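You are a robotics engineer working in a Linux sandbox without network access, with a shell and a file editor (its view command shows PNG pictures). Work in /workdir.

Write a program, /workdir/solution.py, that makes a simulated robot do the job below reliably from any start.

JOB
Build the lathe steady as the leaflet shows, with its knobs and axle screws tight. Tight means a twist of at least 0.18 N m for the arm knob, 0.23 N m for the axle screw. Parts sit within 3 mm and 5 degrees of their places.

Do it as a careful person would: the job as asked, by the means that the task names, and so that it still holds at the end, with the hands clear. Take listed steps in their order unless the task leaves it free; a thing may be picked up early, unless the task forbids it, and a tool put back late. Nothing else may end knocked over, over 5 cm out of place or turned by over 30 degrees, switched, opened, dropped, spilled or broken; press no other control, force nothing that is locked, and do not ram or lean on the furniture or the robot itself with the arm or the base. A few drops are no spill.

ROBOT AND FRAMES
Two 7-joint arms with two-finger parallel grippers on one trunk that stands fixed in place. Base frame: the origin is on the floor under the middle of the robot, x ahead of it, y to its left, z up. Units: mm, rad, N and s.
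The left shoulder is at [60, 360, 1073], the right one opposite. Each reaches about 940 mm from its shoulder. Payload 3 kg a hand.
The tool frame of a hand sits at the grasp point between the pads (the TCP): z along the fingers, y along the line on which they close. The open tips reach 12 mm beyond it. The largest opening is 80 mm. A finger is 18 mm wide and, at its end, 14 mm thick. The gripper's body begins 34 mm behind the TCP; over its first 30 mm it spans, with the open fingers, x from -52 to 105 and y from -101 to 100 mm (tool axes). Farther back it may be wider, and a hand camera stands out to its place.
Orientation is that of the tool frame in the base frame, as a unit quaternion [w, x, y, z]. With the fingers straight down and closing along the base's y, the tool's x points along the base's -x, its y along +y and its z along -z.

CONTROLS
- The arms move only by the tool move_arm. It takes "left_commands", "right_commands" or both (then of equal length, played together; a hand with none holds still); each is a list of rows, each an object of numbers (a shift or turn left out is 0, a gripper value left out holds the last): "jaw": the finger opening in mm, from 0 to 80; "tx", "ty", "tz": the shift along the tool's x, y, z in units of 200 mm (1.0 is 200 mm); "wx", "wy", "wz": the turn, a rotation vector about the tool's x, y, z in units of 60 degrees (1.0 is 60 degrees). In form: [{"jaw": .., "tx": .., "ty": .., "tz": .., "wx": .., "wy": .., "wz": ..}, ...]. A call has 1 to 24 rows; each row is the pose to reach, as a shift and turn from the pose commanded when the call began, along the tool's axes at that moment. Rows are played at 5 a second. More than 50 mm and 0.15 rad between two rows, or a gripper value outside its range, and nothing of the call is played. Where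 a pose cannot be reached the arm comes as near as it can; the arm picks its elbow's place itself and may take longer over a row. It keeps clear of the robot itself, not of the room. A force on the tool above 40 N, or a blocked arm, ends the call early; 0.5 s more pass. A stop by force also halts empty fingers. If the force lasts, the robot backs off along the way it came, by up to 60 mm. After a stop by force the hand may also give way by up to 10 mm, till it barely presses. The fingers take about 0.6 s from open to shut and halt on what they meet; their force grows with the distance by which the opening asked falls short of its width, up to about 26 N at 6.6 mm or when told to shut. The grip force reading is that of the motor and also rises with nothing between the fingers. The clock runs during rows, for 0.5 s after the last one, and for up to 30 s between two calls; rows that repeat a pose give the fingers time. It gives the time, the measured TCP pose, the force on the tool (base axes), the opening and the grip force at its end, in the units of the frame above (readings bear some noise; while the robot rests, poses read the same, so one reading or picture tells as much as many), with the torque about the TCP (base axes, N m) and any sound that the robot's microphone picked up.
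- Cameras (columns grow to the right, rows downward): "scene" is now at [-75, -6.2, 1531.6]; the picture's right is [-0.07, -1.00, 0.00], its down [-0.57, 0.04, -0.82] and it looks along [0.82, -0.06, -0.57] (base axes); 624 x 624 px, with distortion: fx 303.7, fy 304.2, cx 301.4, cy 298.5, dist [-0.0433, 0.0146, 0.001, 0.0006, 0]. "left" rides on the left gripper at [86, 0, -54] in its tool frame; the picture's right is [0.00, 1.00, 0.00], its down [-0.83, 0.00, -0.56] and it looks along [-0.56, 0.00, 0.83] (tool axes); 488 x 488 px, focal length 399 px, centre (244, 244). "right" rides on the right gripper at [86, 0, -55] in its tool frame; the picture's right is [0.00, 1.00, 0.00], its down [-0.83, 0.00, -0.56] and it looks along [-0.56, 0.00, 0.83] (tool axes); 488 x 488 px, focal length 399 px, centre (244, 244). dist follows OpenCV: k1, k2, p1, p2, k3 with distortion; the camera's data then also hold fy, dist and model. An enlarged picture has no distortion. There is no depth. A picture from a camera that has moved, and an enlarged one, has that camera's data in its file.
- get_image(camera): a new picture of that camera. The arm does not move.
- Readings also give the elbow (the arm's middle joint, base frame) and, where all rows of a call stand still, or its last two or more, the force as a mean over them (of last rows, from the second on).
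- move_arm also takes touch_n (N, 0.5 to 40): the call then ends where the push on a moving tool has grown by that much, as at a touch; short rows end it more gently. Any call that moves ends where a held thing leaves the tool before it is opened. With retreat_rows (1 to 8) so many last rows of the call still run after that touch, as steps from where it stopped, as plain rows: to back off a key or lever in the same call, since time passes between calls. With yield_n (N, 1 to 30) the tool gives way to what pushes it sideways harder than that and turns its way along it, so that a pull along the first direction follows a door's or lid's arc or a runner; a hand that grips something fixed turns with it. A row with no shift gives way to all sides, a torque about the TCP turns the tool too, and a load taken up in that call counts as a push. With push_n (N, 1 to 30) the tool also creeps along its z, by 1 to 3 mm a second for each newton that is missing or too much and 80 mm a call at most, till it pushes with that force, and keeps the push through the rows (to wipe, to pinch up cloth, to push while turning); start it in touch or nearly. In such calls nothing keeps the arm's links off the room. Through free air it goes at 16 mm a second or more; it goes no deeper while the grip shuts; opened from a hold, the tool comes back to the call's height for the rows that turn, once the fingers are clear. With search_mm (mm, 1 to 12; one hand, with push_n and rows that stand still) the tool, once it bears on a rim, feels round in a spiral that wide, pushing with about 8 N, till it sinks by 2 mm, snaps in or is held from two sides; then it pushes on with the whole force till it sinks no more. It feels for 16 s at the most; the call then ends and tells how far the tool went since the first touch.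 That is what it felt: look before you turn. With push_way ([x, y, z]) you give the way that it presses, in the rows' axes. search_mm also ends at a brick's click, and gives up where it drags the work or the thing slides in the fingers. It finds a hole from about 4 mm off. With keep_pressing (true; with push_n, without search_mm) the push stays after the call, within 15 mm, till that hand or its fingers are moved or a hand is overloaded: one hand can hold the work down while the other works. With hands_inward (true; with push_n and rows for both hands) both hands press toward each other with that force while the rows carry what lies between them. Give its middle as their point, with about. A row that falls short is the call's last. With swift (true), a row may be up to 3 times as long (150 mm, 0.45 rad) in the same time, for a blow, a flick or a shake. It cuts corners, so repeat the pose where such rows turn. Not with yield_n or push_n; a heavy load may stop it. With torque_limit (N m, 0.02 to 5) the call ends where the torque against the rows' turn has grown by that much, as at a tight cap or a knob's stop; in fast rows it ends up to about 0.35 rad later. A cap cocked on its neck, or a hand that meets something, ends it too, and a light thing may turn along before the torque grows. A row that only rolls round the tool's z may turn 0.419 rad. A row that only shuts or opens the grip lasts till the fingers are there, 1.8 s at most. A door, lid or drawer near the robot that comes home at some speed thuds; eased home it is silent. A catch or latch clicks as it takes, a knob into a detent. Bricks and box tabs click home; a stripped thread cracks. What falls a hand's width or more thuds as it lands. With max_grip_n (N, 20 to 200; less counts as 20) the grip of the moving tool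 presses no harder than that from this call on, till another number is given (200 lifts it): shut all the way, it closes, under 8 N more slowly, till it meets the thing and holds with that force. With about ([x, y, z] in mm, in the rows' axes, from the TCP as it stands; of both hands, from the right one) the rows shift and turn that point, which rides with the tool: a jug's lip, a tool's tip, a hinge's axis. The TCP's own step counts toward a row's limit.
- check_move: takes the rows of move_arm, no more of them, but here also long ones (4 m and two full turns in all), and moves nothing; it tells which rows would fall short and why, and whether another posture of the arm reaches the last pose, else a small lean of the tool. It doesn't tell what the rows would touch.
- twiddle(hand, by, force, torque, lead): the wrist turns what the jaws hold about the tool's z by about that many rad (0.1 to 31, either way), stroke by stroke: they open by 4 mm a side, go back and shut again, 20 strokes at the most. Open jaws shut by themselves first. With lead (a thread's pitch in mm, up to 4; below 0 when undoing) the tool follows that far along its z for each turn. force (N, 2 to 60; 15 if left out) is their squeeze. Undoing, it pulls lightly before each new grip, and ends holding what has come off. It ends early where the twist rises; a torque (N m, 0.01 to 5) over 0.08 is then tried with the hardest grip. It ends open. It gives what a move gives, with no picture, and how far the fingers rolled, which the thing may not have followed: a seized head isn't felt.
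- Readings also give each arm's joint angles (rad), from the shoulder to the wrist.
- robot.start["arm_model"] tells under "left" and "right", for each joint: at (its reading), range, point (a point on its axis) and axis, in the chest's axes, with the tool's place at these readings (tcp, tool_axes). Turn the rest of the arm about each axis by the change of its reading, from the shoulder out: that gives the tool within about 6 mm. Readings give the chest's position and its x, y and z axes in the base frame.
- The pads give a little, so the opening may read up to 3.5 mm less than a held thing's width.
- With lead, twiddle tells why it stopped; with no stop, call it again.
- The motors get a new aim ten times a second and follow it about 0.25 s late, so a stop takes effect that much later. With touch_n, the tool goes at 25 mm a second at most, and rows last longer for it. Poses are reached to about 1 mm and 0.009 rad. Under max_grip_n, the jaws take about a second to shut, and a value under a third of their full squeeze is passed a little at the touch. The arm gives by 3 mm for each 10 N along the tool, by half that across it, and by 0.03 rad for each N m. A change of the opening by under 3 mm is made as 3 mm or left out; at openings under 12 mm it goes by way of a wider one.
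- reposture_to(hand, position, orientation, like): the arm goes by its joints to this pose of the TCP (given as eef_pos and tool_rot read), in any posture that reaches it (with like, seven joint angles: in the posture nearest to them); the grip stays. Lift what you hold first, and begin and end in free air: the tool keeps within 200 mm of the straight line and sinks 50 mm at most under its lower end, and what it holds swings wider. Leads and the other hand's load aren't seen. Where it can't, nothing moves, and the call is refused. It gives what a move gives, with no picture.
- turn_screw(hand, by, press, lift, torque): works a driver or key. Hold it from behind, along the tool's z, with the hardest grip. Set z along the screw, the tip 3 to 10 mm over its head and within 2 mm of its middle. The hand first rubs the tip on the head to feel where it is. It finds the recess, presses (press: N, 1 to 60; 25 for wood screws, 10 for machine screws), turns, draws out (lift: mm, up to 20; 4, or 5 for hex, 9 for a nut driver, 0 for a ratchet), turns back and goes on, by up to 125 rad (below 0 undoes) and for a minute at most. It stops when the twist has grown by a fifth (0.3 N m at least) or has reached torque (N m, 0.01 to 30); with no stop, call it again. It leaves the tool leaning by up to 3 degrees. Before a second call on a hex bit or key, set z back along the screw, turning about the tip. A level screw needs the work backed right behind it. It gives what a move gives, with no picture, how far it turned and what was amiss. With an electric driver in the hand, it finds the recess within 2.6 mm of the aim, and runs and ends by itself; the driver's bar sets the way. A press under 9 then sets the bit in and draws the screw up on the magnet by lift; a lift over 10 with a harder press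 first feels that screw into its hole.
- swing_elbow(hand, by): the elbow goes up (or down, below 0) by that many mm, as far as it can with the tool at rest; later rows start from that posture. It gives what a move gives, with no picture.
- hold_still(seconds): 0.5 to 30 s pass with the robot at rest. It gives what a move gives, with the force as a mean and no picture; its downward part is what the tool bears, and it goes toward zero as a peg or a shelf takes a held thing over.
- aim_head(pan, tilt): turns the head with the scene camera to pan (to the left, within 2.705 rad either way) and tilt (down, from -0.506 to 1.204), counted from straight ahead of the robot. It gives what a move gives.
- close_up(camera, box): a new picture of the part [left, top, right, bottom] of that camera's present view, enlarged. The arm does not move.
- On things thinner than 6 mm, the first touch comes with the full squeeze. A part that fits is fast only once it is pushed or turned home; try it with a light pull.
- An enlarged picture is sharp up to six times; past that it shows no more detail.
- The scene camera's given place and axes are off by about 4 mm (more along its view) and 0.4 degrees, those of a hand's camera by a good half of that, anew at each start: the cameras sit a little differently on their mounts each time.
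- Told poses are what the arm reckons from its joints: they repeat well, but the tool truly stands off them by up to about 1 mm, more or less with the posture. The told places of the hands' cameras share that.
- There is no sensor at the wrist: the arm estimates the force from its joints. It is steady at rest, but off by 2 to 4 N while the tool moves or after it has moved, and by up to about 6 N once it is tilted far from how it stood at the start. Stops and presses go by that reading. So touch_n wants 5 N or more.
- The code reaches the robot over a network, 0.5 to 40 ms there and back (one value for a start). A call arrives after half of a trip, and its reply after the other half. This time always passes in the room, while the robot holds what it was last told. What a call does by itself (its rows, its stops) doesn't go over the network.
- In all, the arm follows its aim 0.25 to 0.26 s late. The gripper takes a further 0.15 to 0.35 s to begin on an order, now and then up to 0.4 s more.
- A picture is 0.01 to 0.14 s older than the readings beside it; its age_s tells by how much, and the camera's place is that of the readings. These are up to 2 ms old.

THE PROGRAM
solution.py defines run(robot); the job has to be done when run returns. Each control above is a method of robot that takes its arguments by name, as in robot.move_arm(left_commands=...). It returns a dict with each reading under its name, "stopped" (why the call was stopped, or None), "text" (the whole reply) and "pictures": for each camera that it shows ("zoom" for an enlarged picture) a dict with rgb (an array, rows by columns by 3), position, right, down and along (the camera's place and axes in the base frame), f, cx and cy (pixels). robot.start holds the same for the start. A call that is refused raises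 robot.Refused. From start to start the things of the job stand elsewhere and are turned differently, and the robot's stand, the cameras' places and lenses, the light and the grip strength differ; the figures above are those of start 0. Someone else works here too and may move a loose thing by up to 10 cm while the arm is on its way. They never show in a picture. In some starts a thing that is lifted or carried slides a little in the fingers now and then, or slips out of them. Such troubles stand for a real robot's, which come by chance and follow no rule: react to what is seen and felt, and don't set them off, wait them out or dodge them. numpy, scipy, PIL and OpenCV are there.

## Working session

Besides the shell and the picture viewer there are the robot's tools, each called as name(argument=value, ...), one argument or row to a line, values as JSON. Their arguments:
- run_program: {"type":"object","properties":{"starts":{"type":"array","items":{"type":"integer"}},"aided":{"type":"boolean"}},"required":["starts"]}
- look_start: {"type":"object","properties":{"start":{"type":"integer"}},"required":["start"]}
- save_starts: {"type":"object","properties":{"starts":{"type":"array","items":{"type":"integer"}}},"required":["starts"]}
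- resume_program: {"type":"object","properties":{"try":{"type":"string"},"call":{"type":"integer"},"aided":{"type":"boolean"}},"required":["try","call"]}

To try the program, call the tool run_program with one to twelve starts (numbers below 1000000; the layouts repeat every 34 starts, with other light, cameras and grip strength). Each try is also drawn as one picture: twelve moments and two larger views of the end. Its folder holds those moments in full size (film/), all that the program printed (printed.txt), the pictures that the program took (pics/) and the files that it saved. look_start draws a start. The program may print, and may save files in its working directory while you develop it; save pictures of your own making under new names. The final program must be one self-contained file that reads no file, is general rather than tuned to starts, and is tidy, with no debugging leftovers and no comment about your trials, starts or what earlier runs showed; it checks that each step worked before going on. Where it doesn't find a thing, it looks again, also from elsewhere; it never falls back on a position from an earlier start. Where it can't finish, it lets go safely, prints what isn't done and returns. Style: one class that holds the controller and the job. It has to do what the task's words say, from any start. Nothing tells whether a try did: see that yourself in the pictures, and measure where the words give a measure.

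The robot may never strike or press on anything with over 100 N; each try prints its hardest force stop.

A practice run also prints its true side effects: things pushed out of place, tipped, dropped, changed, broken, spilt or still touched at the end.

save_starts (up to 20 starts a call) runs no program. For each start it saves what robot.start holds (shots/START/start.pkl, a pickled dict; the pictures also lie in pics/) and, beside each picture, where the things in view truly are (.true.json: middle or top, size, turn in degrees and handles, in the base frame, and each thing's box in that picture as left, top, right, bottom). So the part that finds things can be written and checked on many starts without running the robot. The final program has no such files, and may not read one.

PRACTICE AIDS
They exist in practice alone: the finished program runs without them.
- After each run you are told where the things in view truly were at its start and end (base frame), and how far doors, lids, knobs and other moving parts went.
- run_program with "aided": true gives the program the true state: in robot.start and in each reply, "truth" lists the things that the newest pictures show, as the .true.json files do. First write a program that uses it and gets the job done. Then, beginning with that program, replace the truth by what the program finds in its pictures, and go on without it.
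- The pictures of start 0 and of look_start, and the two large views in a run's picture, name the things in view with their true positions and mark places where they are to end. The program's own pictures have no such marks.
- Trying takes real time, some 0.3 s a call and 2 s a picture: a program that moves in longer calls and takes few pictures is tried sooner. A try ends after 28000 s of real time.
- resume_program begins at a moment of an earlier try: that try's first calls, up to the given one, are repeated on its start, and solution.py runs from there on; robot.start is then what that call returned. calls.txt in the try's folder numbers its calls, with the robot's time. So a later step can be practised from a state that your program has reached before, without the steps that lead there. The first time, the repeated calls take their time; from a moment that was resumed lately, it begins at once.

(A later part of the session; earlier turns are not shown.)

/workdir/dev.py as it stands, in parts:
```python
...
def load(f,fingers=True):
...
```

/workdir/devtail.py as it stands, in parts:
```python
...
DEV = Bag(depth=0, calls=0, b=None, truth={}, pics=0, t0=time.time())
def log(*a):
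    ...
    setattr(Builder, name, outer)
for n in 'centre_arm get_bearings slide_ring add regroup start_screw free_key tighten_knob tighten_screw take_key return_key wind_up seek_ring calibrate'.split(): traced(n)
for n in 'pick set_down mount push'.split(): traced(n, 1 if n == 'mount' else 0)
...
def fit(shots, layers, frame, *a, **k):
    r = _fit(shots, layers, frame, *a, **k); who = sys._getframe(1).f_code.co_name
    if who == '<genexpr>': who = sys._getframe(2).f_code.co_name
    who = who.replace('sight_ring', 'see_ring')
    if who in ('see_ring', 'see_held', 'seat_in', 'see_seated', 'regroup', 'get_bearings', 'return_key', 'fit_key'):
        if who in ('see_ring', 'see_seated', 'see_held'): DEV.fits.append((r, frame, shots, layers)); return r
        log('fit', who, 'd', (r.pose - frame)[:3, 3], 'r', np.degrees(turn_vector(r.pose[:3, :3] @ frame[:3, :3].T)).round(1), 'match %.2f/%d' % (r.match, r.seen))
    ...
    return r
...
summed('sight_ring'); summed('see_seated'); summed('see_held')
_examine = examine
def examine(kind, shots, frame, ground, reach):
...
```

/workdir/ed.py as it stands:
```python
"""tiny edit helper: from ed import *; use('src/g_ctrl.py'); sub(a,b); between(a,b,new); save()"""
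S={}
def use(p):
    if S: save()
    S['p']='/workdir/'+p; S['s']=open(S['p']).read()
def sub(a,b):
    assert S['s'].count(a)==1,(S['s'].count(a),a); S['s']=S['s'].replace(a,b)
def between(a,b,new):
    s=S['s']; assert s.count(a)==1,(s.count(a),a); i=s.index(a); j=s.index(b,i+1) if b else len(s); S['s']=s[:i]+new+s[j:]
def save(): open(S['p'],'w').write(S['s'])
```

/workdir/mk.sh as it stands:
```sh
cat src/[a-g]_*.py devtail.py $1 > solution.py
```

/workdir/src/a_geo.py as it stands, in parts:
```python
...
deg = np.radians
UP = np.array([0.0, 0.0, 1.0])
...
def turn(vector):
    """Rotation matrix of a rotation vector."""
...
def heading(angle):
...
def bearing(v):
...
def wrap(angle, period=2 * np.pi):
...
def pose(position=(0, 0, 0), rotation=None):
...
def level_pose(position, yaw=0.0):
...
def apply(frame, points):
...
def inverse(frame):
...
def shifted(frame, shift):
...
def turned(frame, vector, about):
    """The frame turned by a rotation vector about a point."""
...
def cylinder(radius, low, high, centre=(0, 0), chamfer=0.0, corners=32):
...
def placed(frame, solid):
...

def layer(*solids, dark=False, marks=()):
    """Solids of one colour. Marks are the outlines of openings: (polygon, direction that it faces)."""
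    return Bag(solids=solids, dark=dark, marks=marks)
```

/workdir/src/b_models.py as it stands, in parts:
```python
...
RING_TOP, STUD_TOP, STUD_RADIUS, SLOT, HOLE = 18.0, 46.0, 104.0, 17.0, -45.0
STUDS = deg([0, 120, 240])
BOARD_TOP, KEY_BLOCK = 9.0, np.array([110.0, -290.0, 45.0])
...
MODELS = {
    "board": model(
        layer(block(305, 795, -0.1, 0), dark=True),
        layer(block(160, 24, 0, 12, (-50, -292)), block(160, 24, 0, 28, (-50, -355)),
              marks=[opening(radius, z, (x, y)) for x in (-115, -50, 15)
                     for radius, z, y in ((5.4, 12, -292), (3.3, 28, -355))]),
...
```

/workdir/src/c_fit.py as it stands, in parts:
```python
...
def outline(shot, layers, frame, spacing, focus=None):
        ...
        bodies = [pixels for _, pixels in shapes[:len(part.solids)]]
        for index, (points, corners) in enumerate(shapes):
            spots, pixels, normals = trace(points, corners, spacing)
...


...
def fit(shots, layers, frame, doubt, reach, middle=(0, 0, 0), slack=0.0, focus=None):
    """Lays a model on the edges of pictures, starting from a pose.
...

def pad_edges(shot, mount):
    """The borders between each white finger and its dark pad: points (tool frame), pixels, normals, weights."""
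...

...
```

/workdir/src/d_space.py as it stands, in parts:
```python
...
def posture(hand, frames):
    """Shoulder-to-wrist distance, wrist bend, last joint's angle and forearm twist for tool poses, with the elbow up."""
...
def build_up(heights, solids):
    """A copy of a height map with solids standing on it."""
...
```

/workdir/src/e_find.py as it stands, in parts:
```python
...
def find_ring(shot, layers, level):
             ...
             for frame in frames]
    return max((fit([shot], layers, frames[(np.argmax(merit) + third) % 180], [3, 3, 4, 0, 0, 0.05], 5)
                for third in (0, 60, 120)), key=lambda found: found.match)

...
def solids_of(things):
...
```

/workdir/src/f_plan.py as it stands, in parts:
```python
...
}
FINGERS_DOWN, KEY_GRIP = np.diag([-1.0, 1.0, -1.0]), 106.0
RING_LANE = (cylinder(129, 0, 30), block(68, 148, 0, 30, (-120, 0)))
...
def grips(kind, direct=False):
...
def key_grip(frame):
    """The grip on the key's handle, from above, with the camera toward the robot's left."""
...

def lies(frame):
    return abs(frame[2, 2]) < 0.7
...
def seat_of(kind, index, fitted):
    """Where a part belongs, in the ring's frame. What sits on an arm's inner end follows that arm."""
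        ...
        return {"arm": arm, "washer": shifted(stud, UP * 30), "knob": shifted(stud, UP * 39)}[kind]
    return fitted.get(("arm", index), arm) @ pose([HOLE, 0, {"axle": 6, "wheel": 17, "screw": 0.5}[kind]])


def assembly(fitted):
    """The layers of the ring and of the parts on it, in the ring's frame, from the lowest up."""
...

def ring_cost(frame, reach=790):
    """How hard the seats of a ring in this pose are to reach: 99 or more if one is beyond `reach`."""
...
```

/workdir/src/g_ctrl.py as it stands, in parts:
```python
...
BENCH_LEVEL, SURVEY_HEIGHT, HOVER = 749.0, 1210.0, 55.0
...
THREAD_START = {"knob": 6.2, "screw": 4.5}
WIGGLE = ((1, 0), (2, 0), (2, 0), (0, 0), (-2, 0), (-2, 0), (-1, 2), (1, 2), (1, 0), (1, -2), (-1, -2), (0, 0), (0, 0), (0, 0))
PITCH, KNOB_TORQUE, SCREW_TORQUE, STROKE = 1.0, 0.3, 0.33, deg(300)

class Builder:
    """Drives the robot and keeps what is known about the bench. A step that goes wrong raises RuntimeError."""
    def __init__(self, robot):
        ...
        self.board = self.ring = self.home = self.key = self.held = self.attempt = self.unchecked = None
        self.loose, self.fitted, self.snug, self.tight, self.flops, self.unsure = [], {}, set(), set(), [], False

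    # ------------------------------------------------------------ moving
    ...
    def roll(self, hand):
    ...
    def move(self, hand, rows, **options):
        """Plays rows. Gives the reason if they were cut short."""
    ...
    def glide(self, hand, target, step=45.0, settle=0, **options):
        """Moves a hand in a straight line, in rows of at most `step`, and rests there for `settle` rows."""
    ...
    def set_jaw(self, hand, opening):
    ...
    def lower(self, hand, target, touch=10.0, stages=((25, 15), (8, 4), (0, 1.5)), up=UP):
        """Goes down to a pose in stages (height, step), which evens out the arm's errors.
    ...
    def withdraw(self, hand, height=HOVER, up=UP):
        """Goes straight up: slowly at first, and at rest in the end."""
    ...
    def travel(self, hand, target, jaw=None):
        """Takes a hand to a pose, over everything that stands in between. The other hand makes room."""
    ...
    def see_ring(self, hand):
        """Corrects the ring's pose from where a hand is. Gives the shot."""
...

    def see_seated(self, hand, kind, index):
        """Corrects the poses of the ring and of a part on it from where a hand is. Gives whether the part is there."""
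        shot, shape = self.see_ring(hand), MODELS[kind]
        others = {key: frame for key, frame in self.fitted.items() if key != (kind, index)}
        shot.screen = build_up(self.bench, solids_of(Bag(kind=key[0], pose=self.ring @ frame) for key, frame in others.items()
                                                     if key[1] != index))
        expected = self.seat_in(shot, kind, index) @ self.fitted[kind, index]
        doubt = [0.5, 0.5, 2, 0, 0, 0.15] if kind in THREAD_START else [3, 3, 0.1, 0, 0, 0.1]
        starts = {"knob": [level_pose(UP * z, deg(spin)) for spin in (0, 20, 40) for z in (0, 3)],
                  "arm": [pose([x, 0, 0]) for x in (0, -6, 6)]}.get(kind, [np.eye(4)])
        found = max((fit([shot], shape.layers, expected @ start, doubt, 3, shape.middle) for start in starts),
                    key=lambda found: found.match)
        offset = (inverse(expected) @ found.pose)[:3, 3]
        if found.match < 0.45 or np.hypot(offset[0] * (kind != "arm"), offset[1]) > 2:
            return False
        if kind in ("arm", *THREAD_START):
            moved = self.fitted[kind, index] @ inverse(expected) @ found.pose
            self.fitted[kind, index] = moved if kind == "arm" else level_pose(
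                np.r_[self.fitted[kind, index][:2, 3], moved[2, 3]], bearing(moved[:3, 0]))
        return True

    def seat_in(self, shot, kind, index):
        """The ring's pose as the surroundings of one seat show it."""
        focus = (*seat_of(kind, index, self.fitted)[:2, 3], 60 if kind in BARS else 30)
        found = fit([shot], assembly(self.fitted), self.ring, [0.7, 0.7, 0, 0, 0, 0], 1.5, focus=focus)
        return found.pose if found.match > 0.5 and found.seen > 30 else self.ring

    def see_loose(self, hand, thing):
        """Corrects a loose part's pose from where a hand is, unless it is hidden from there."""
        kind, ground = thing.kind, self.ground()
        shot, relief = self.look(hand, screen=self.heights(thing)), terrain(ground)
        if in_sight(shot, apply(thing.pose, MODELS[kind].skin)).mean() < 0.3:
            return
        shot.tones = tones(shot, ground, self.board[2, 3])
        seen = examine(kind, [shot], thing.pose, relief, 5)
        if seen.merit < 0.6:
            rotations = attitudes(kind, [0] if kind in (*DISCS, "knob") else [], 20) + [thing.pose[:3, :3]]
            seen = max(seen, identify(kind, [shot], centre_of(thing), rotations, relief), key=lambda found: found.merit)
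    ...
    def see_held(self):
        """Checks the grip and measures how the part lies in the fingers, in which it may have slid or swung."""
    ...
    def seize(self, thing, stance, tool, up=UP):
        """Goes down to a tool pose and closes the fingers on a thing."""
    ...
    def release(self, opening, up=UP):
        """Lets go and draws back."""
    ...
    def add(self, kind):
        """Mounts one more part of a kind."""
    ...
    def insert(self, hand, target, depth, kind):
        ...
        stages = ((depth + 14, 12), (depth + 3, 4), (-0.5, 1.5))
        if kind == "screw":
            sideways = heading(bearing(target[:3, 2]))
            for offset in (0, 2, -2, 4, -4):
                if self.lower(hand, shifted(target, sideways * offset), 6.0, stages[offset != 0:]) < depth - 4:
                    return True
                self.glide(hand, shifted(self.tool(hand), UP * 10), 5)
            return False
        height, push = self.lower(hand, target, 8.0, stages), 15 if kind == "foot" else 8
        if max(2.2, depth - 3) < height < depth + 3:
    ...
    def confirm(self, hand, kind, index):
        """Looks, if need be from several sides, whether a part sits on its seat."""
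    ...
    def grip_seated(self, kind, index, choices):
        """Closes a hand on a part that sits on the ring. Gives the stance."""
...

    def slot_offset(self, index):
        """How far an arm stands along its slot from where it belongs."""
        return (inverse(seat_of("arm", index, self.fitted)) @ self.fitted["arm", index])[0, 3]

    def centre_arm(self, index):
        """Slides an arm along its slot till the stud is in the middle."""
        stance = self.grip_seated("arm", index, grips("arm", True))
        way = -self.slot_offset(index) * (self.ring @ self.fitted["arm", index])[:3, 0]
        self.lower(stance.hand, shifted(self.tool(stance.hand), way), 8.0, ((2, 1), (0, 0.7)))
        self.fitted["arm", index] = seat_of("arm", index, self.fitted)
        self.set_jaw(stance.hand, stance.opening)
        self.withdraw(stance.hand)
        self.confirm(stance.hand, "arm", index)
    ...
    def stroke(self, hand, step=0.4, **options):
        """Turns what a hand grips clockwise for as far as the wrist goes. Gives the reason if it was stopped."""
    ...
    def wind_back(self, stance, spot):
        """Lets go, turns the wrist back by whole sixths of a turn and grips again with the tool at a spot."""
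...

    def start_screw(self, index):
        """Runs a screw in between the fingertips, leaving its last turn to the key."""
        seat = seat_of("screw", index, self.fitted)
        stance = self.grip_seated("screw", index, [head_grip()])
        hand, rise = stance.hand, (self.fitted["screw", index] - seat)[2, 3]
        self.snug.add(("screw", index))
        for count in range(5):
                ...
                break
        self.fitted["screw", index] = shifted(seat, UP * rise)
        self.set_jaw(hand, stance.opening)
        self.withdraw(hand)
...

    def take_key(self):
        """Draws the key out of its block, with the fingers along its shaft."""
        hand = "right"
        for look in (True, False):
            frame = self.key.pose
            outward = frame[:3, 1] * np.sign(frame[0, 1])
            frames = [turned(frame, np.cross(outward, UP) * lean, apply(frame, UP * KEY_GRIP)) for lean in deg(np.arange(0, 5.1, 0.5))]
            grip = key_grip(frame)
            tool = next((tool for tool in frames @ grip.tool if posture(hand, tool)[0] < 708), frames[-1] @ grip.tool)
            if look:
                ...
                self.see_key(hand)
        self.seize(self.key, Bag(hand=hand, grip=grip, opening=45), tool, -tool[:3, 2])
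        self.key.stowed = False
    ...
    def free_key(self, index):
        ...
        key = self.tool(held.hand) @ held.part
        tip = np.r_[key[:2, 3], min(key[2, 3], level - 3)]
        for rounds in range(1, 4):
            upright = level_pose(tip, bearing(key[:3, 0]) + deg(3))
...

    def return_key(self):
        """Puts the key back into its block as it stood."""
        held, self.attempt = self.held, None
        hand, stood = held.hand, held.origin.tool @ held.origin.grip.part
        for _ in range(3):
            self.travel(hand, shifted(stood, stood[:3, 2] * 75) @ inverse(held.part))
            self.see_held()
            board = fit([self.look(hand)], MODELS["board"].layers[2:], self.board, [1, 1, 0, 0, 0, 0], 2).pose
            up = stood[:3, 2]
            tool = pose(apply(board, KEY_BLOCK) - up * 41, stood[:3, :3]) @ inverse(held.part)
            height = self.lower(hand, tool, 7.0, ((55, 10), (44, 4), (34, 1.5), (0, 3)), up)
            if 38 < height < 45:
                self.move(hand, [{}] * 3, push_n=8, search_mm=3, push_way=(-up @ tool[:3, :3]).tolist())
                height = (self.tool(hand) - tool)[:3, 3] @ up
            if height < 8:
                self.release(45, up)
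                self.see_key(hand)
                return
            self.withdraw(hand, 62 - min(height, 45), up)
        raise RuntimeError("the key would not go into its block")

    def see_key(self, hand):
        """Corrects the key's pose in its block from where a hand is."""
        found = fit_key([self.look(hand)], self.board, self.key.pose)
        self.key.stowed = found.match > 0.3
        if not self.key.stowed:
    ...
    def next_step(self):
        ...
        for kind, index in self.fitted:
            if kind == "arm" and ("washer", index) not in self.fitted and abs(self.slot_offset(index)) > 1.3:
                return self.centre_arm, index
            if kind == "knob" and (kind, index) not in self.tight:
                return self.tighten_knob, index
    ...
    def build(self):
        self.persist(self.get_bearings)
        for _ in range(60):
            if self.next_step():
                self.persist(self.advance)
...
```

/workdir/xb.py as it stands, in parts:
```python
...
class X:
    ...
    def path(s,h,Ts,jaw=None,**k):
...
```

```bash
cd /workdir && cat > /tmp/e1.py <<'EOF'
from ed import *
use('src/a_geo.py')
between('def layer(', None, '''def layer(*solids, dark=False, marks=(), mute=False):
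    """Solids of one colour. Marks are the outlines of openings: (polygon, direction that it faces).

    A mute layer has no outline of its own; it only hides those beneath it.
    """
    return Bag(solids=solids, dark=dark, marks=marks, mute=mute)


''')
use('src/c_fit.py')
sub("for index, (points, corners) in enumerate(shapes):", "for index, (points, corners) in enumerate([] if part.mute else shapes):")
use('src/f_plan.py')
sub('''    return fitted.get(("arm", index), arm) @ pose([HOLE, 0, {"axle": 6, "wheel": 17, "screw": 0.5}[kind]])
''', '''    seat = fitted.get(("arm", index), arm) @ pose([HOLE, 0, {"axle": 6, "wheel": 17, "screw": 0.5}[kind]])
    if kind == "screw":
        seat[:2, 3] = fitted.get(("wheel", index), seat)[:2, 3]
    return seat
''')
between('def assembly(', 'def ring_cost', '''def assembly(fitted, mute=lambda key: False):
    """The layers of the ring and of the parts on it, in the ring's frame, from the lowest up."""
    bare = [RING_TOP + sum(MODELS[kind].height for kind in ("arm", "washer") if (kind, index) in fitted) for index in range(3)]
    pegs = [cylinder(3, low, STUD_TOP, heading(a)[:2] * STUD_RADIUS, 0.8) for a, low in zip(STUDS, bare)]
    ring = [*MODELS["ring"].layers[:2], layer(*pegs, *MODELS["ring"].layers[2].solids[3:])]
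    groups = [(key, frame, MODELS[key[0]].layers) for key, frame in fitted.items()] + [("ring", np.eye(4), ring)]
    layers = [layer(*[placed(frame, solid) for solid in part.solids], dark=part.dark, mute=mute(key),
                    marks=[(apply(frame, points), frame[:3, :3] @ facing) for points, facing in part.marks])
              for key, frame, parts in groups for part in parts]
    return sorted(layers, key=lambda part: max(solid.cloud[:, 2].max() for solid in part.solids))


''')
use('src/g_ctrl.py')
between('    def see_seated(', '    def seat_in(', '''    def see_seated(self, hand, kind, index):
        """Corrects the poses of the ring and of a part on it from where a hand is. Gives whether the part is there."""
        shot, shape, frame = self.see_ring(hand), MODELS[kind], self.fitted[kind, index]
        shot.screen = build_up(self.bench, solids_of(Bag(kind=key[0], pose=self.ring @ other)
                                                     for key, other in self.fitted.items() if key[1] != index))
        if kind == "arm":
            return self.see_arm(shot, index)
        expected = self.seat_in(shot, kind, index) @ frame
        doubt = [0.5, 0.5, 2, 0, 0, 0.15] if kind in THREAD_START else [3, 3, 0.1, 0, 0, 0.1]
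        starts = [level_pose(UP * z, deg(spin)) for spin in (0, 20, 40) for z in (0, 3)] if kind == "knob" else [np.eye(4)]
        found = best_of(fit([shot], shape.layers, expected @ start, doubt, 3, shape.middle) for start in starts)
        if found.match < 0.45 or np.linalg.norm((found.pose - expected)[:2, 3]) > 2.5:
            return False
        if kind in THREAD_START:
            moved = frame @ inverse(expected) @ found.pose
            self.fitted[kind, index] = level_pose(np.r_[frame[:2, 3], moved[2, 3]], bearing(moved[:3, 0]))
        if kind == "wheel":
            self.fitted[kind, index] = shifted(frame, (inverse(self.ring) @ found.pose - frame)[:3, 3] * [1, 1, 0])
        if kind in ("washer", "knob"):
            self.see_arm(shot, index)
        return True

    def see_arm(self, shot, index):
        """Corrects the pose of an arm, which slides and swings till it is clamped. Gives whether it is there."""
        arm, focus = self.fitted["arm", index], (*seat_of("washer", index, self.fitted)[:2, 3], 100)
        around, own = (assembly(self.fitted, lambda key: (key == ("arm", index)) == muted) for muted in (True, False))
        found = fit([shot], around, self.ring, [1.5, 1.5, 0, 0, 0, 0.01], 3, focus=focus)
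        ring = found.pose if found.match > 0.5 else self.ring
        found = best_of(fit([shot], own, ring @ pose(arm[:3, 0] * slide), [3, 3, 0.1, 0, 0, 0.1], 3, arm[:3, 3])
                        for slide in (0, -6, 6))
        moved = inverse(ring) @ found.pose @ arm
        there = found.match > 0.55 and abs((inverse(arm) @ moved)[1, 3]) < 2
        if there:
            self.fitted["arm", index] = moved
        return there

''')
between('        if kind == "screw":\n            sideways', '        height, push =', '''        if kind == "screw":
            for offset in PECKS:
                aim = shifted(target, turn(UP * bearing(target[:3, 2])) @ [*offset, 0])
                if self.lower(hand, aim, 6.0, stages[any(offset):]) < depth - 4:
                    return True
                self.glide(hand, shifted(self.tool(hand), UP * 10), 5)
            return False
''')
sub('''PITCH, KNOB_TORQUE''', '''PECKS = ((0, 0), (1.8, 0), (-1.8, 0), (0, 1.7), (0, -1.7), (3.6, 0), (-3.6, 0))
PITCH, KNOB_TORQUE''')
between('    def slot_offset(', '    def centre_arm', '''    def slot_offset(self, index):
        """How far an arm stands along its slot from where it belongs."""
        return (inverse(seat_of("arm", index, {})) @ self.fitted["arm", index])[0, 3]

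    def misplaced(self, index):
        """Whether an arm needs to be set right. More is put up with once it is clamped."""
        miss = np.linalg.norm((seat_of("axle", index, self.fitted) - seat_of("axle", index, {}))[:3, 3])
        clamped = ("knob", index) in self.tight
        return (abs(self.slot_offset(index)) > 1.3 and (miss > 2.4 or not clamped) and ("axle", index) not in self.fitted
                and self.resets.count((index, clamped)) < (2 if clamped else 5))

''')
sub('''        stance = self.grip_seated("arm", index, grips("arm", True))
        way =''', '''        self.resets.append((index, False))
        stance = self.grip_seated("arm", index, grips("arm", True))
        way =''')
sub('''    def start_screw(''', '''    def ease_knob(self, index):
        """Undoes a knob far enough to free its arm, unless the ring turns along with it."""
        self.resets.append((index, True))
        stance = self.grip_seated("knob", index, grips("knob", True)[:1])
        hand, before = stance.hand, bearing(self.ring[:3, 0])
        self.tight.remove(("knob", index))
        self.move(hand, [{"wz": -angle / 60} for angle in range(3, 25, 3)])
        self.see_ring(hand)
        if abs(wrap(bearing(self.ring[:3, 0]) - before)) < deg(10):
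            self.move(hand, [{"wz": -angle / 60, "tz": -PITCH * angle / 360 / 200} for angle in range(12, 97, 12)])
        self.set_jaw(hand, stance.opening)
        self.withdraw(hand)
        self.confirm(hand, "knob", index)

    def start_screw(''')
between('        hand, rise = stance.hand, (self.fitted["screw", index] - seat)[2, 3]\n        self.snug', '        self.fitted["screw", index] = shifted(seat, UP * rise)\n        self.set_jaw', '''        hand, rise, stops = stance.hand, THREAD_START["screw"], 0
        self.snug.add(("screw", index))
        for count in range(8):
            if count:
                self.wind_back(stance, apply(self.ring @ seat, stance.grip.tool[:3, 3] + UP * rise))
            before = self.roll(hand)
            stops = stops + 1 if self.stroke(hand, **({"torque_limit": 0.26} if count else {"push_n": 5})) else 0
            rise = max(0.0, rise - PITCH * abs(self.roll(hand) - before) / (2 * np.pi))
            if stops == 2 or rise < 0.3:
                break
''')
sub("Runs a screw in between the fingertips, leaving its last turn to the key.", "Runs a screw in between the fingertips, leaving the tightening to the key.")
between('    def take_key(', '        self.seize(self.key', '''    def take_key(self):
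        """Draws the key out of its block, with the fingers along its shaft."""
        hand, grip = "right", key_grip(self.key.pose)
        for look in (True, False):
            tool = within_reach(hand, self.key.pose, grip.part, KEY_GRIP, 5)
            if look:
                self.travel(hand, shifted(tool, -tool[:3, 2] * HOVER), 45)
                self.see_key(hand)
''')
sub('''        tip = np.r_[key[:2, 3], min(key[2, 3], level - 3)]
''', '''        tip, straight = np.r_[key[:2, 3], min(key[2, 3], level - 3)], held.origin.grip.part
        held.part = shifted(straight, (held.part - straight)[:3] @ [0, 0, KEY_GRIP, 1])
''')
between('    def return_key(', '    def see_key(', '''    def return_key(self):
        """Puts the key back into its block, turned as it was."""
        held, self.attempt = self.held, None
        hand, stood = held.hand, level_pose(self.key.pose[:3, 3], bearing(self.key.pose[:3, 0]))
        for _ in range(5):
            tool = within_reach(hand, stood, held.part, KEY_DEPTH, 2.5)
            up = (tool @ held.part)[:3, 2]
            self.travel(hand, shifted(tool, up * 75))
            self.see_held()
            board = fit([self.look(hand)], MODELS["board"].layers[2:], self.board, [1, 1, 0, 0, 0, 0], 2).pose
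            tool = within_reach(hand, pose(apply(board, KEY_BLOCK - UP * KEY_DEPTH), stood[:3, :3]), held.part, KEY_DEPTH, 2.5)
            up = (tool @ held.part)[:3, 2]
            height = self.lower(hand, tool, 7.0, ((55, 10), (44, 4), (34, 1.5), (0, 3)), up)
            if 8 < height < KEY_DEPTH + 4:
                feel = {"search_mm": 3} if height > KEY_DEPTH - 3 else {}
                self.move(hand, [{}] * (3 if feel else 12), push_n=8, push_way=(-up @ tool[:3, :3]).tolist(), **feel)
                height = (self.tool(hand) - tool)[:3, 3] @ up
            if height < 12:
                self.release(45, up)
                self.see_key(hand)
                return
            self.withdraw(hand, 62 - min(height, 45), up)
        raise RuntimeError("the key would not go into its block")

''')
between('            if kind == "arm" and ("washer", index) not in self.fitted', '            if kind == "knob" and (kind, index) not in self.tight', '''            if kind == "arm" and self.misplaced(index):
                return self.ease_knob if ("knob", index) in self.tight else self.centre_arm, index
''')
sub('''        self.loose, self.fitted, self.snug, self.tight, self.flops, self.unsure = [], {}, set(), set(), [], False
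''', '''        self.loose, self.fitted, self.snug, self.tight = [], {}, set(), set()
        self.flops, self.resets, self.unsure = [], [], False
''')
sub("for _ in range(60):\n            if self.next_step", "for _ in range(90):\n            if self.next_step")
use('src/f_plan.py')
sub("FINGERS_DOWN, KEY_GRIP = np.diag([-1.0, 1.0, -1.0]), 106.0", "FINGERS_DOWN, KEY_GRIP, KEY_DEPTH = np.diag([-1.0, 1.0, -1.0]), 106.0, 41.0")
sub('''def lies(frame):''', '''def within_reach(hand, frame, part, pivot, most):
    """The tool pose for the key's frame, leaned toward the robot as far as the reach asks and by `most` degrees at most."""
    axis = np.cross(frame[:3, 1] * np.sign(frame[0, 1]), UP)
    tools = [turned(frame, axis * lean, apply(frame, UP * pivot)) @ inverse(part) for lean in deg(np.arange(0, most + 0.1, 0.5))]
    return next((tool for tool in tools if posture(hand, tool)[0] < 710), tools[-1])


def lies(frame):''')
use('src/c_fit.py')
sub('''def pad_edges(''', '''def best_of(fits):
    return max(fits, key=lambda found: found.match)


def pad_edges(''')
use('src/e_find.py')
sub('''    return max((fit([shot], layers, frames[(np.argmax(merit) + third) % 180], [3, 3, 4, 0, 0, 0.05], 5)
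                for third in (0, 60, 120)), key=lambda found: found.match)''', '''    return best_of(fit([shot], layers, frames[(np.argmax(merit) + third) % 180], [3, 3, 4, 0, 0, 0.05], 5)
                   for third in (0, 60, 120))''')
use('devtail.py')
sub("'centre_arm get_bearings", "'ease_knob centre_arm get_bearings")
sub("_examine = examine", '''_arm = Builder.see_arm
def see_arm(self, shot, index):
    r = _arm(self, shot, index); e = inverse(seat_of('arm', index, {})) @ self.fitted['arm', index]
    log('arm%d' % index, r, 'at', e[:2, 3], 'yaw %.1f' % np.degrees(bearing(e[:3, 0])), 'hole', apply(e, [HOLE, 0, 0])[:2] - [HOLE, 0], ' '.join('%.2f/%d' % (f.match, f.seen) for f in DEV.arm)); DEV.arm = []
    return r
Builder.see_arm = see_arm; DEV.arm = []
_examine = examine''')
sub("    who = who.replace('sight_ring', 'see_ring')\n", "    if who == 'best_of': who = sys._getframe(3).f_code.co_name\n    if who == 'see_arm': DEV.arm.append(r)\n    who = who.replace('sight_ring', 'see_ring')\n")
save()
EOF
python3 /tmp/e1.py && ./mk.sh && cat dat2.py | head -50; cat an2.py | head -30; ls runs/026_start1/pics | head -5; cat runs/026_start1/pics/$(ls runs/026_start1/pics | grep json | tail -1); head -c 600 runs/026_start1/calls.txt
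```

```text
# survey data as independent tiles: base(n) -> stations (lists of tiles), board, ring, maps
exec(open('/workdir/dat.py').read())
import os
K={'steady foot':'foot','slotted arm':'arm','clamp washer':'washer','brass axle':'axle','steady wheel':'wheel','arm knob':'knob','axle screw':'screw'}
def base(n):
    f=f'/workdir/pics/tiles{n}.pkl'
    if not os.path.exists(f):
        shots,truth,D=data(n); stations={}; rings=[]
        for h in HANDS:
            fits=[]
            for s in [s for s in shots if s.hand==h and s.tag=='far']:
                s.frame=s.tool@M0; F=D['ring']
                for r in (8,2): f1=fit([s],MODELS['ring'].layers,F,[4,4,4,.01,.01,.01],r); F=f1.pose
                fits.append(f1)
            c=calibrate(fits,M0); rings.append(c.ring)
            for d in D['data']:
                if d['hand']==h and d['tag'].startswith('view'):
                    s=mk([d]); s.frame=s.tool@c.mount; s.image=s.image.astype(np.uint8); stations.setdefault(d['tag'],[]).append(s)
        stations=sorted(stations.values(),key=lambda g:g[0].frame[1,3]); ring=level_pose(rings[0][:3,3]/2+rings[1][:3,3]/2,bearing(rings[0][:3,0]))
        tiles=[s for g in stations for s in g]; L=MODELS['board'].layers
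        for s in tiles: s.image=s.image.astype(np.float32)
        B=fit(tiles,L,ring@level_pose([-12.5,0,0],np.pi/2),[8,8,0,0,0,.02],8,slack=SLACK).pose; R=ring
        for s in tiles: s.image=s.image.astype(np.uint8)
        pickle.dump((stations,truth,B,R),open(f,'wb'))
    stations,truth,B,R=pickle.load(open(f,'rb'))
    R=Bag(kind='ring',pose=R); key=Bag(kind='key',pose=B@level_pose([108,-291,2],np.pi/2))
    ground=build_up(bench_heights(B),solids_of([R])); screen=build_up(ground,solids_of([key])); tiles=[s for g in stations for s in g]
    for s in tiles: s.image=s.image.astype(np.float32); s.screen=screen; s.blinds=[]; s.tones=tones(s,ground,B[2,3])
    return Bag(stations=stations,tiles=tiles,truth=truth,board=B,ring=R,key=key,ground=ground,screen=screen)
import re,sys,glob,collections,numpy as np
D=collections.defaultdict(list)
for f in sum([glob.glob(f'runs/{r}_start*/log.txt') for r in sys.argv[1:]],[]):
    kind=None
    for l in open(f):
        m=re.search(r'<plan\S* PLAN[^|]*\| (\w+)',l)
        if m: kind=m.group(1)
        if '>take_key' in l: kind='key'
        m=re.search(r'fit (see_held|see_seated|see_ring) d.*match ([\d.]+)/(\d+)',l)
        if m: D[m.group(1),kind].append(float(m.group(2)))
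        m=re.search(r'seen (\w+) .* m([\d.]+) d',l)
        if m: D['seen',m.group(1)].append(float(m.group(2)))
for k in sorted(D,key=str): print(k,len(D[k]),np.sort(D[k])[:6],np.median(D[k]))
000_left.json
000_left.png
000_right.json
000_right.png
000_scene.json
{"position": [714.8, -250.5, 916.0], "right": [-0.9138, 0.4061, -0.0071], "down": [0.3301, 0.7525, 0.5698], "along": [0.2367, 0.5184, -0.8218], "f": 398.6, "cx": 244.0, "cy": 244.0, "age_s": 0.023}1 2.6 s move_arm
2 8.0 s move_arm
3 9.3 s move_arm
4 9.3 s get_image
5 15.1 s move_arm
6 18.2 s move_arm
7 18.2 s get_image
8 23.7 s move_arm
9 24.9 s move_arm
10 24.9 s get_image
11 29.3 s move_arm
12 32.7 s move_arm
13 32.7 s get_image
14 38.3 s move_arm
15 39.4 s move_arm
16 39.4 s get_image
17 42.6 s move_arm
18 42.6 s close_up
19 42.7 s close_up
20 42.7 s close_up
21 42.7 s close_up
22 44.7 s move_arm
23 44.7 s close_up
24 44.7 s close_up
25 44.7 s close_up
26 44.8 s close_up
27 46.7 s move_arm
28 46.7 s close_up
29 46.7 s close_up
30 46.8 s close_up
31 46.8 s close_up
32 52.2 s move_arm
```

```bash
cd /workdir && ls runs/026_start1/pics | sed -n 7,20p | tr '\n' ' '; ls runs/026_start1/pics | tail -4; grep -c -E "get_image|close_up" runs/026_start1/calls.txt; cat dev.py | head -30
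```

```text
005_right.json 005_right.png 009_right.json 009_right.png 013_right.json 013_right.png 017_left.json 017_left.png 021_left.json 021_left.png 023_zoom.json 023_zoom.png 024_zoom.json 024_zoom.png 511_right.json
511_right.png
520_right.json
520_right.png
112
import json, glob, sys, os
from PIL import Image
for f in sorted(glob.glob('/workdir/src/[a-g]_*.py')): exec(compile(open(f).read(),f,'exec'))
def load(f,fingers=True):
    p=json.load(open(f[:-4]+'.json')); rgb=np.array(Image.open(f).convert('RGB'))
    A=np.c_[p['right'],p['down'],p['along']]; U,_,V=np.linalg.svd(A)
    s=Bag(frame=pose(p['position'],U@V),f=p['f'],centre=np.array([p['cx'],p['cy']])-0.5,image=rgb.astype(np.float32),size=np.array(rgb.shape[1::-1]),free=np.ones(rgb.shape[:2],np.uint8),screen=None,rgb=rgb,name=f)
    if fingers and 'zoom' not in f: s.free[345:,:112]=0; s.free[345:,385:]=0
    return s
def draw(shot,layers,frame,im=None,k=1,col=(255,0,255),cover=()):
    if im is None: im=cv2.resize(np.ascontiguousarray(shot.image.astype(np.uint8)),None,fx=k,fy=k,interpolation=cv2.INTER_CUBIC)
    P,N,D=outline(shot,layers,frame,3)
    for u in project(shot,apply(frame,P)):
        x,y=np.round((u+0.5)*k-0.5).astype(int); im[y:y+1+(k>1),x:x+1+(k>1)]=col
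    return im
def sheet(ims,cols,out='/workdir/pics/m.png'):
    h=max(i.shape[0] for i in ims); w=max(i.shape[1] for i in ims); rows=-(-len(ims)//cols)
    M=np.zeros((rows*h,cols*w,3),np.uint8)
    for k,i in enumerate(ims): M[k//cols*h:k//cols*h+i.shape[0],k%cols*w:k%cols*w+i.shape[1]]=i
    Image.fromarray(M).save(out)
```

```bash
cd /workdir && cat > rep.py <<'EOF'
# replay of a real run's pictures: b = at(run, call) -> Builder with the last saved state <= call, whose look() gives that call's picture
exec(open('/workdir/dev.py').read())
import pickle
np.set_printoptions(precision=2, suppress=True, linewidth=200)
def picture(f):
    p=json.load(open(f[:-4]+'.json')); p['rgb']=np.array(Image.open(f).convert('RGB')); return p
def cam(p):
    U,_,V=np.linalg.svd(np.c_[p['right'],p['down'],p['along']]); return pose(p['position'],U@V)
def pics(run):
    calls=[(int(l.split()[0]),l.split()[3]) for l in open(f'/workdir/runs/{run}/calls.txt') if l.split()[3] in('get_image','close_up')]
    files=[f for f in sorted(glob.glob(f'/workdir/runs/{run}/pics/*.png'),key=lambda f:int(os.path.basename(f).split('_')[0])) if not os.path.basename(f).startswith('000')]
    return dict(zip([c for c,_ in calls],files))
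def at(run,call,state=None,jaw=40):
    b=Builder.__new__(Builder); b.resets=[]
    for f in sorted(glob.glob(f'/workdir/runs/{run}/state*.pkl')):
        if int(f[-8:-4])<=(state or call):
            s=pickle.load(open(f,'rb')); bench=s.pop('bench'); vars(b).update(s)
            if bench is not None: b.bench=bench.astype(np.float32)
    f=pics(run)[call]; b.hand='left' if 'left' in os.path.basename(f) else 'right'; p=picture(f)
    T=cam(p)@inverse(pose([86,0,-54.5],np.array([[0,1,0],[-.829,0,-.559],[-.559,0,.829]]).T))
    b.tool=lambda hand:T; b.jaw=lambda hand:jaw
    b.call=lambda *a,**k:{'pictures':{'left':p,'right':p,'zoom':p}}
    return b
EOF
cat > /tmp/t1.py <<'EOF'
exec(open('/workdir/rep.py').read())
import re,time
_f=fit; M=[]
def fit(*a,**k):
    r=_f(*a,**k); M.append('%.2f/%d'%(r.match,r.seen)); return r
for run in sys.argv[1:]:
    P=pics(run); print(run)
    for f in sorted(glob.glob(f'/workdir/runs/{run}/state*.pkl'))[1:]:
        c=int(f[-8:-4])
        if c not in P or 'zoom' in P[c]: continue
        b=at(run,c)
        if not b.fitted: continue
        log=open(f'/workdir/runs/{run}/log.txt').read()
        m=[l for l in log.split('\n') if l[:4].strip().isdigit() and int(l[:4])<c and re.search('>mount|>tighten_knob|>centre_arm',l)][-1]
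        i=int(m.split()[-1]); kinds=[k for k,j in b.fitted if j==i]
        if ('arm',i) not in b.fitted or list(b.fitted)[-1][0] in('wheel','screw'): continue
        old=b.slot_offset(i); t=time.time(); shot=b.see_ring(b.hand); M.clear(); ok=b.see_arm(shot,i); e=inverse(seat_of('arm',i,{}))@b.fitted['arm',i]
        print(c,i,m.split()[-2],kinds[-1],'old %.2f'%old,ok,'at',e[:2,3],'yaw %.1f'%np.degrees(bearing(e[:3,0])),'hole',apply(e,[HOLE,0,0])[:2]-[HOLE,0],*M,'%.1fs'%(time.time()-t))
EOF
python3 /tmp/t1.py 026_start1 026_start3 026_start5 026_start18 025_start16 025_start12 025_start14 2>&1 | tail -90
```

```text
026_start1
82 0 >mount arm old -0.65 True at [-2.48 -0.22] yaw -0.3 hole [-2.48 -0.02] 0.67/265 0.84/265 0.93/230 0.67/275 0.6s
99 0 >mount washer old -0.65 True at [-2.39  0.01] yaw -0.2 hole [-2.39  0.15] 0.72/353 0.79/213 0.90/178 0.66/236 0.6s
132 0 >mount knob old -0.65 True at [-2.14  0.29] yaw -0.8 hole [-2.14  0.89] 0.82/254 0.97/159 0.80/163 0.72/140 0.8s
189 0 >tighten_knob knob old -0.65 True at [-3.08  0.33] yaw -1.0 hole [-3.08  1.09] 0.82/300 0.82/233 0.82/233 0.58/227 0.7s
207 0 >mount axle old -0.65 True at [-3.09  0.88] yaw -0.1 hole [-3.09  0.98] 0.73/424 0.82/158 0.82/158 0.80/165 0.8s
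026_start3
82 0 >mount arm old 0.33 True at [-0.34  0.48] yaw -0.0 hole [-0.34  0.51] 0.72/200 0.87/251 0.87/251 0.60/295 0.5s
99 0 >mount washer old 0.33 True at [0.03 0.3 ] yaw -0.5 hole [0.03 0.69] 0.76/256 0.92/181 0.77/163 0.67/222 0.5s
132 0 >mount knob old 0.33 True at [1.2  0.06] yaw -0.1 hole [1.2  0.16] 0.93/283 0.98/144 0.72/158 0.76/130 0.2s
188 0 >tighten_knob knob old 0.33 True at [-1.   -0.21] yaw 0.1 hole [-1.  -0.3] 0.85/183 0.95/86 0.95/85 0.48/120 0.7s
223 0 >mount axle old 0.33 True at [-0.19  0.26] yaw -0.3 hole [-0.19  0.47] 0.85/405 0.94/176 0.74/191 0.90/174 0.8s
026_start5
82 0 >mount arm old -0.03 True at [-0.89  0.47] yaw 0.0 hole [-0.89  0.45] 0.91/198 0.95/251 0.95/251 0.70/298 0.5s
98 0 >mount washer old -0.03 True at [-0.8   0.71] yaw -0.3 hole [-0.8   0.94] 0.82/223 0.93/103 0.93/103 0.50/141 0.5s
133 0 >mount knob old -0.03 True at [0.3 0.5] yaw 0.2 hole [0.31 0.35] 0.89/297 0.98/148 0.73/159 0.76/135 0.2s
202 0 >tighten_knob knob old -0.03 True at [-1.72  0.21] yaw 0.5 hole [-1.72 -0.16] 0.88/262 0.84/154 0.53/152 0.51/154 0.7s
220 0 >mount axle old -0.03 True at [-1.7   0.64] yaw -0.3 hole [-1.7   0.89] 0.79/391 0.93/67 0.49/82 0.86/65 0.8s
026_start18
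82 0 >mount arm old -0.00 True at [-0.75  0.04] yaw 0.3 hole [-0.75 -0.18] 0.91/204 0.94/262 0.94/262 0.68/309 0.5s
98 0 >mount washer old -0.00 True at [-1.02  0.35] yaw -0.1 hole [-1.02  0.46] 0.81/218 0.89/109 0.88/109 0.48/155 0.5s
131 0 >mount knob old -0.00 True at [0.2  0.07] yaw 0.4 hole [ 0.2  -0.23] 0.85/280 0.97/159 0.74/167 0.73/143 0.2s
183 0 >tighten_knob knob old -0.00 True at [-0.73  0.31] yaw 0.2 hole [-0.73  0.12] 0.82/252 0.84/153 0.45/161 0.39/145 0.8s
202 0 >mount axle old -0.00 True at [-1.07  0.28] yaw -0.2 hole [-1.07  0.44] 0.78/370 0.94/64 0.94/64 0.83/60 0.8s
025_start16
111 1 >mount arm old -0.00 True at [-0.36 -0.34] yaw -0.2 hole [-0.36 -0.2 ] 0.91/309 0.91/284 0.68/307 0.74/253 0.2s
127 2 >mount arm old -0.03 True at [-0.36  0.48] yaw 0.2 hole [-0.35  0.36] 0.82/295 0.91/266 0.65/309 0.76/257 0.2s
162 0 >mount arm old -0.02 True at [-0.9   0.34] yaw -0.0 hole [-0.9   0.34] 0.93/223 0.90/269 0.69/279 0.75/233 0.2s
179 1 >mount washer old -0.00 True at [-1.34 -0.57] yaw 0.5 hole [-1.34 -0.93] 0.74/293 0.76/157 0.48/164 0.45/159 0.6s
195 2 >mount washer old -0.03 True at [-1.56  0.44] yaw -0.1 hole [-1.56  0.55] 0.62/348 0.73/146 0.92/123 0.50/159 0.7s
257 0 >mount washer old -0.02 True at [-1.85  0.61] yaw -0.5 hole [-1.85  0.97] 0.78/248 0.83/199 0.83/198 0.56/194 0.7s
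275 1 >mount knob old -0.00 True at [-0.82 -0.25] yaw -0.3 hole [-0.82  0.01] 0.78/272 0.82/144 0.52/140 0.46/140 1.0s
334 1 >tighten_knob knob old -0.00 True at [-0.53 -0.3 ] yaw -0.7 hole [-0.52  0.26] 0.91/301 0.93/144 0.45/152 0.48/113 0.3s
366 2 >mount knob old -0.03 True at [-1.05  0.09] yaw -0.5 hole [-1.05  0.5 ] 0.88/261 0.88/151 0.46/157 0.50/145 1.3s
420 2 >tighten_knob knob old -0.03 True at [-1.03  0.01] yaw -0.4 hole [-1.03  0.3 ] 0.81/311 0.95/156 0.49/164 0.47/146 1.4s
452 0 >mount knob old -0.02 True at [-1.08  0.27] yaw -0.1 hole [-1.08  0.31] 0.85/260 0.99/103 0.55/121 0.60/95 0.6s
515 0 >tighten_knob knob old -0.02 True at [-2.37  0.13] yaw -0.0 hole [-2.37  0.14] 0.83/178 0.99/80 0.99/80 0.44/118 1.6s
534 0 >mount axle old -0.02 True at [-1.82  0.63] yaw -0.1 hole [-1.82  0.68] 0.79/386 0.84/136 0.67/141 0.69/129 2.7s
552 1 >mount axle old -0.00 True at [-0.05  0.04] yaw -0.5 hole [-0.05  0.43] 0.75/416 0.96/105 0.74/120 0.96/105 2.5s
590 2 >mount axle old -0.03 True at [-1.21 -0.03] yaw 0.1 hole [-1.21 -0.09] 0.75/359 0.92/60 0.92/60 0.78/52 2.1s
025_start12
102 1 >mount arm old 0.68 True at [ 0.37 -0.26] yaw -0.4 hole [0.37 0.09] 0.78/308 0.92/266 0.66/296 0.86/250 0.2s
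119 2 >mount arm old 0.03 True at [-0.27 -0.07] yaw -0.1 hole [-0.27  0.01] 0.68/303 0.91/259 0.66/301 0.79/250 0.7s
212 0 >mount arm old 0.03 True at [-1.46 -0.29] yaw -0.2 hole [-1.46 -0.1 ] 0.87/168 0.94/224 0.94/224 0.69/265 0.9s
230 0 >mount washer old 0.03 True at [-0.99  0.27] yaw -0.7 hole [-0.98  0.82] 0.78/263 0.72/246 0.54/240 0.52/248 1.0s
247 1 >mount washer old 0.68 True at [ 0.06 -0.17] yaw -0.5 hole [0.07 0.23] 0.63/298 0.82/142 0.51/150 0.56/156 1.0s
277 2 >mount washer old 0.03 True at [-1.07  0.41] yaw -0.2 hole [-1.07  0.56] 0.88/377 0.92/123 0.92/122 0.53/154 1.2s
294 1 >mount knob old 0.68 True at [-0.24  0.05] yaw -0.8 hole [-0.23  0.64] 0.77/261 0.81/146 0.50/142 0.51/148 1.4s
347 1 >tighten_knob knob old 0.68 True at [-0.55  0.28] yaw -0.2 hole [-0.55  0.42] 0.76/253 0.96/88 0.96/89 0.49/120 1.5s
364 2 >mount knob old 0.03 True at [-0.22  0.13] yaw -0.1 hole [-0.22  0.19] 0.78/293 0.85/158 0.54/169 0.54/154 2.2s
416 2 >tighten_knob knob old 0.03 True at [0.15 0.07] yaw -0.1 hole [0.15 0.14] 0.86/317 0.88/138 0.45/150 0.60/110 0.5s
448 0 >mount knob old 0.03 True at [-0.45 -0.1 ] yaw 0.0 hole [-0.45 -0.12] 0.94/257 0.97/104 0.47/137 0.54/98 0.7s
505 0 >tighten_knob knob old 0.03 True at [-1.43  0.09] yaw -0.7 hole [-1.43  0.66] 0.88/277 0.78/223 0.57/222 0.55/219 1.8s
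522 0 >mount axle old 0.03 True at [-1.34  0.03] yaw -0.6 hole [-1.33  0.5 ] 0.76/371 0.73/158 0.69/152 0.73/135 2.5s
540 1 >mount axle old 0.68 True at [-0.02  0.02] yaw 0.3 hole [-0.02 -0.23] 0.75/438 0.99/111 0.76/117 0.92/82 3.0s
575 2 >mount axle old 0.03 True at [-0.41 -0.22] yaw 0.2 hole [-0.41 -0.36] 0.71/432 0.76/166 0.60/166 0.67/148 3.4s
025_start14
119 1 >mount arm old -0.05 True at [-0.44 -0.18] yaw -0.2 hole [-0.44 -0.03] 0.75/310 0.87/247 0.68/276 0.83/235 0.3s
135 2 >mount arm old -0.02 True at [-1.72  0.37] yaw 0.3 hole [-1.72  0.11] 0.78/275 0.95/248 0.95/248 0.67/298 1.0s
167 0 >mount arm old 0.04 True at [0.28 0.14] yaw 0.0 hole [0.28 0.11] 0.90/216 0.89/261 0.66/306 0.75/250 0.4s
184 0 >mount washer old 0.04 True at [0.38 0.4 ] yaw -0.4 hole [0.38 0.67] 0.83/262 0.81/147 0.51/152 0.56/156 1.1s
202 1 >mount washer old -0.05 True at [-1.41 -0.49] yaw 0.2 hole [-1.41 -0.65] 0.77/317 0.76/143 0.76/143 0.48/155 1.1s
219 2 >mount washer old -0.02 True at [-1.39  0.35] yaw -0.2 hole [-1.39  0.51] 0.66/339 0.82/168 0.81/167 0.54/207 1.2s
236 1 >mount knob old -0.05 True at [-0.63  0.07] yaw -0.2 hole [-0.63  0.26] 0.79/278 0.93/138 0.52/143 0.45/134 1.6s
294 1 >tighten_knob knob old -0.05 True at [-0.56 -0.14] yaw 0.2 hole [-0.56 -0.26] 0.90/297 0.90/182 0.52/188 0.48/175 0.5s
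311 2 >mount knob old -0.02 True at [-0.82 -0.19] yaw 1.1 hole [-0.81 -1.02] 0.86/251 0.93/136 0.46/145 0.47/135 2.3s
370 2 >tighten_knob knob old -0.02 True at [-1.29 -0.19] yaw 0.4 hole [-1.29 -0.51] 0.75/280 0.98/82 0.98/82 0.47/115 1.9s
402 0 >mount knob old 0.04 True at [-1.03 -0.41] yaw -0.3 hole [-1.03 -0.19] 0.93/250 0.94/180 0.71/202 0.74/169 1.1s
460 0 >tighten_knob knob old 0.04 True at [-1.46  0.29] yaw 0.2 hole [-1.46  0.16] 0.94/224 0.87/145 0.49/154 0.51/113 1.1s
479 0 >mount axle old 0.04 True at [-1.67  0.19] yaw -0.3 hole [-1.67  0.45] 0.76/304 0.98/65 0.60/65 0.86/45 3.0s
540 1 >mount axle old -0.05 True at [-0.36  0.06] yaw 0.1 hole [-0.36 -0.06] 0.72/414 0.97/93 0.75/120 0.92/76 2.8s
593 2 >mount axle old -0.02 True at [-1.18 -0.43] yaw 0.8 hole [-1.17 -1.06] 0.70/400 0.95/95 0.72/92 0.84/93 2.9s
```

```bash
cd /workdir && python3 - <<'EOF'
import json
d=json.load(open('shots/0/pics/000_scene.true.json'))
print(type(d)); 
for t in (d if isinstance(d,list) else d.get('things',d))[:30]: print(str(t)[:260])
EOF
```

```text
<class 'dict'>
{'name': 'steady ring', 'centre': [755.0, -50.0, 772.0], 'size': [275.0, 246.0, 46.0], 'yaw': -90.0, 'tilt': 0, 'foot_top_z': [749.0, 795.0], 'box': [261, 318, 336, 368]}
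{'name': 'steady foot', 'centre': [804.0, 264.0, 764.0], 'size': [120.0, 28.0, 30.0], 'yaw': 89.0, 'tilt': 0, 'foot_top_z': [749.0, 779.0], 'box': [198, 329, 232, 342]}
{'name': 'slotted arm', 'centre': [629.0, 373.0, 752.0], 'size': [118.0, 28.0, 12.0], 'yaw': 88.0, 'tilt': 6, 'foot_top_z': [740.0, 765.0], 'box': [156, 369, 193, 382]}
{'name': 'clamp washer', 'centre': [592.0, 214.0, 750.0], 'size': [26.0, 25.0, 9.0], 'yaw': 93.0, 'tilt': 30, 'foot_top_z': [739.0, 760.0], 'box': [216, 378, 225, 386]}
{'name': 'brass axle', 'centre': [751.0, -444.0, 764.0], 'size': [18.0, 17.0, 30.0], 'yaw': -178.0, 'tilt': 0, 'foot_top_z': [749.0, 779.0]}
{'name': 'steady wheel', 'centre': [608.0, -292.0, 758.0], 'size': [38.0, 38.0, 18.0], 'yaw': 27.0, 'tilt': 0, 'foot_top_z': [749.0, 767.0], 'box': [368, 362, 380, 373]}
{'name': 'slotted arm', 'centre': [695.0, 275.0, 755.0], 'size': [118.0, 28.0, 12.0], 'yaw': -90.0, 'tilt': 0, 'foot_top_z': [749.0, 761.0], 'box': [189, 354, 225, 364]}
{'name': 'clamp washer', 'centre': [900.0, 260.0, 753.0], 'size': [26.0, 25.0, 9.0], 'yaw': -52.0, 'tilt': 0, 'foot_top_z': [749.0, 758.0], 'box': [217, 319, 224, 324]}
{'name': 'brass axle', 'centre': [831.0, -323.0, 764.0], 'size': [18.0, 17.0, 30.0], 'yaw': 82.0, 'tilt': 0, 'foot_top_z': [749.0, 779.0]}
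{'name': 'steady wheel', 'centre': [719.0, -496.0, 749.0], 'size': [38.0, 38.0, 18.0], 'yaw': 165.0, 'tilt': 0, 'foot_top_z': [740.0, 758.0], 'box': [413, 338, 424, 348]}
{'name': 'slotted arm', 'centre': [755.0, 275.0, 755.0], 'size': [118.0, 28.0, 12.0], 'yaw': -90.0, 'tilt': 0, 'foot_top_z': [749.0, 761.0], 'box': [193, 342, 227, 351]}
{'name': 'clamp washer', 'centre': [811.0, 132.0, 753.0], 'size': [26.0, 25.0, 9.0], 'yaw': -50.0, 'tilt': 0, 'foot_top_z': [749.0, 758.0], 'box': [247, 332, 254, 338]}
{'name': 'brass axle', 'centre': [826.0, -280.0, 764.0], 'size': [18.0, 17.0, 30.0], 'yaw': -69.0, 'tilt': 0, 'foot_top_z': [749.0, 779.0], 'box': [353, 321, 358, 329]}
{'name': 'steady wheel', 'centre': [736.0, -310.0, 758.0], 'size': [38.0, 38.0, 18.0], 'yaw': -134.0, 'tilt': 0, 'foot_top_z': [749.0, 767.0], 'box': [363, 336, 375, 346]}
{'name': 'arm knob', 'centre': [882.0, 332.0, 760.0], 'size': [32.0, 28.0, 22.0], 'yaw': -11.0, 'tilt': 0, 'foot_top_z': [749.0, 771.0], 'box': [197, 320, 205, 328]}
{'name': 'axle screw', 'centre': [790.0, -481.0, 746.0], 'size': [18.0, 18.0, 42.0], 'yaw': 155.0, 'tilt': 80, 'foot_top_z': [730.0, 762.0]}
```

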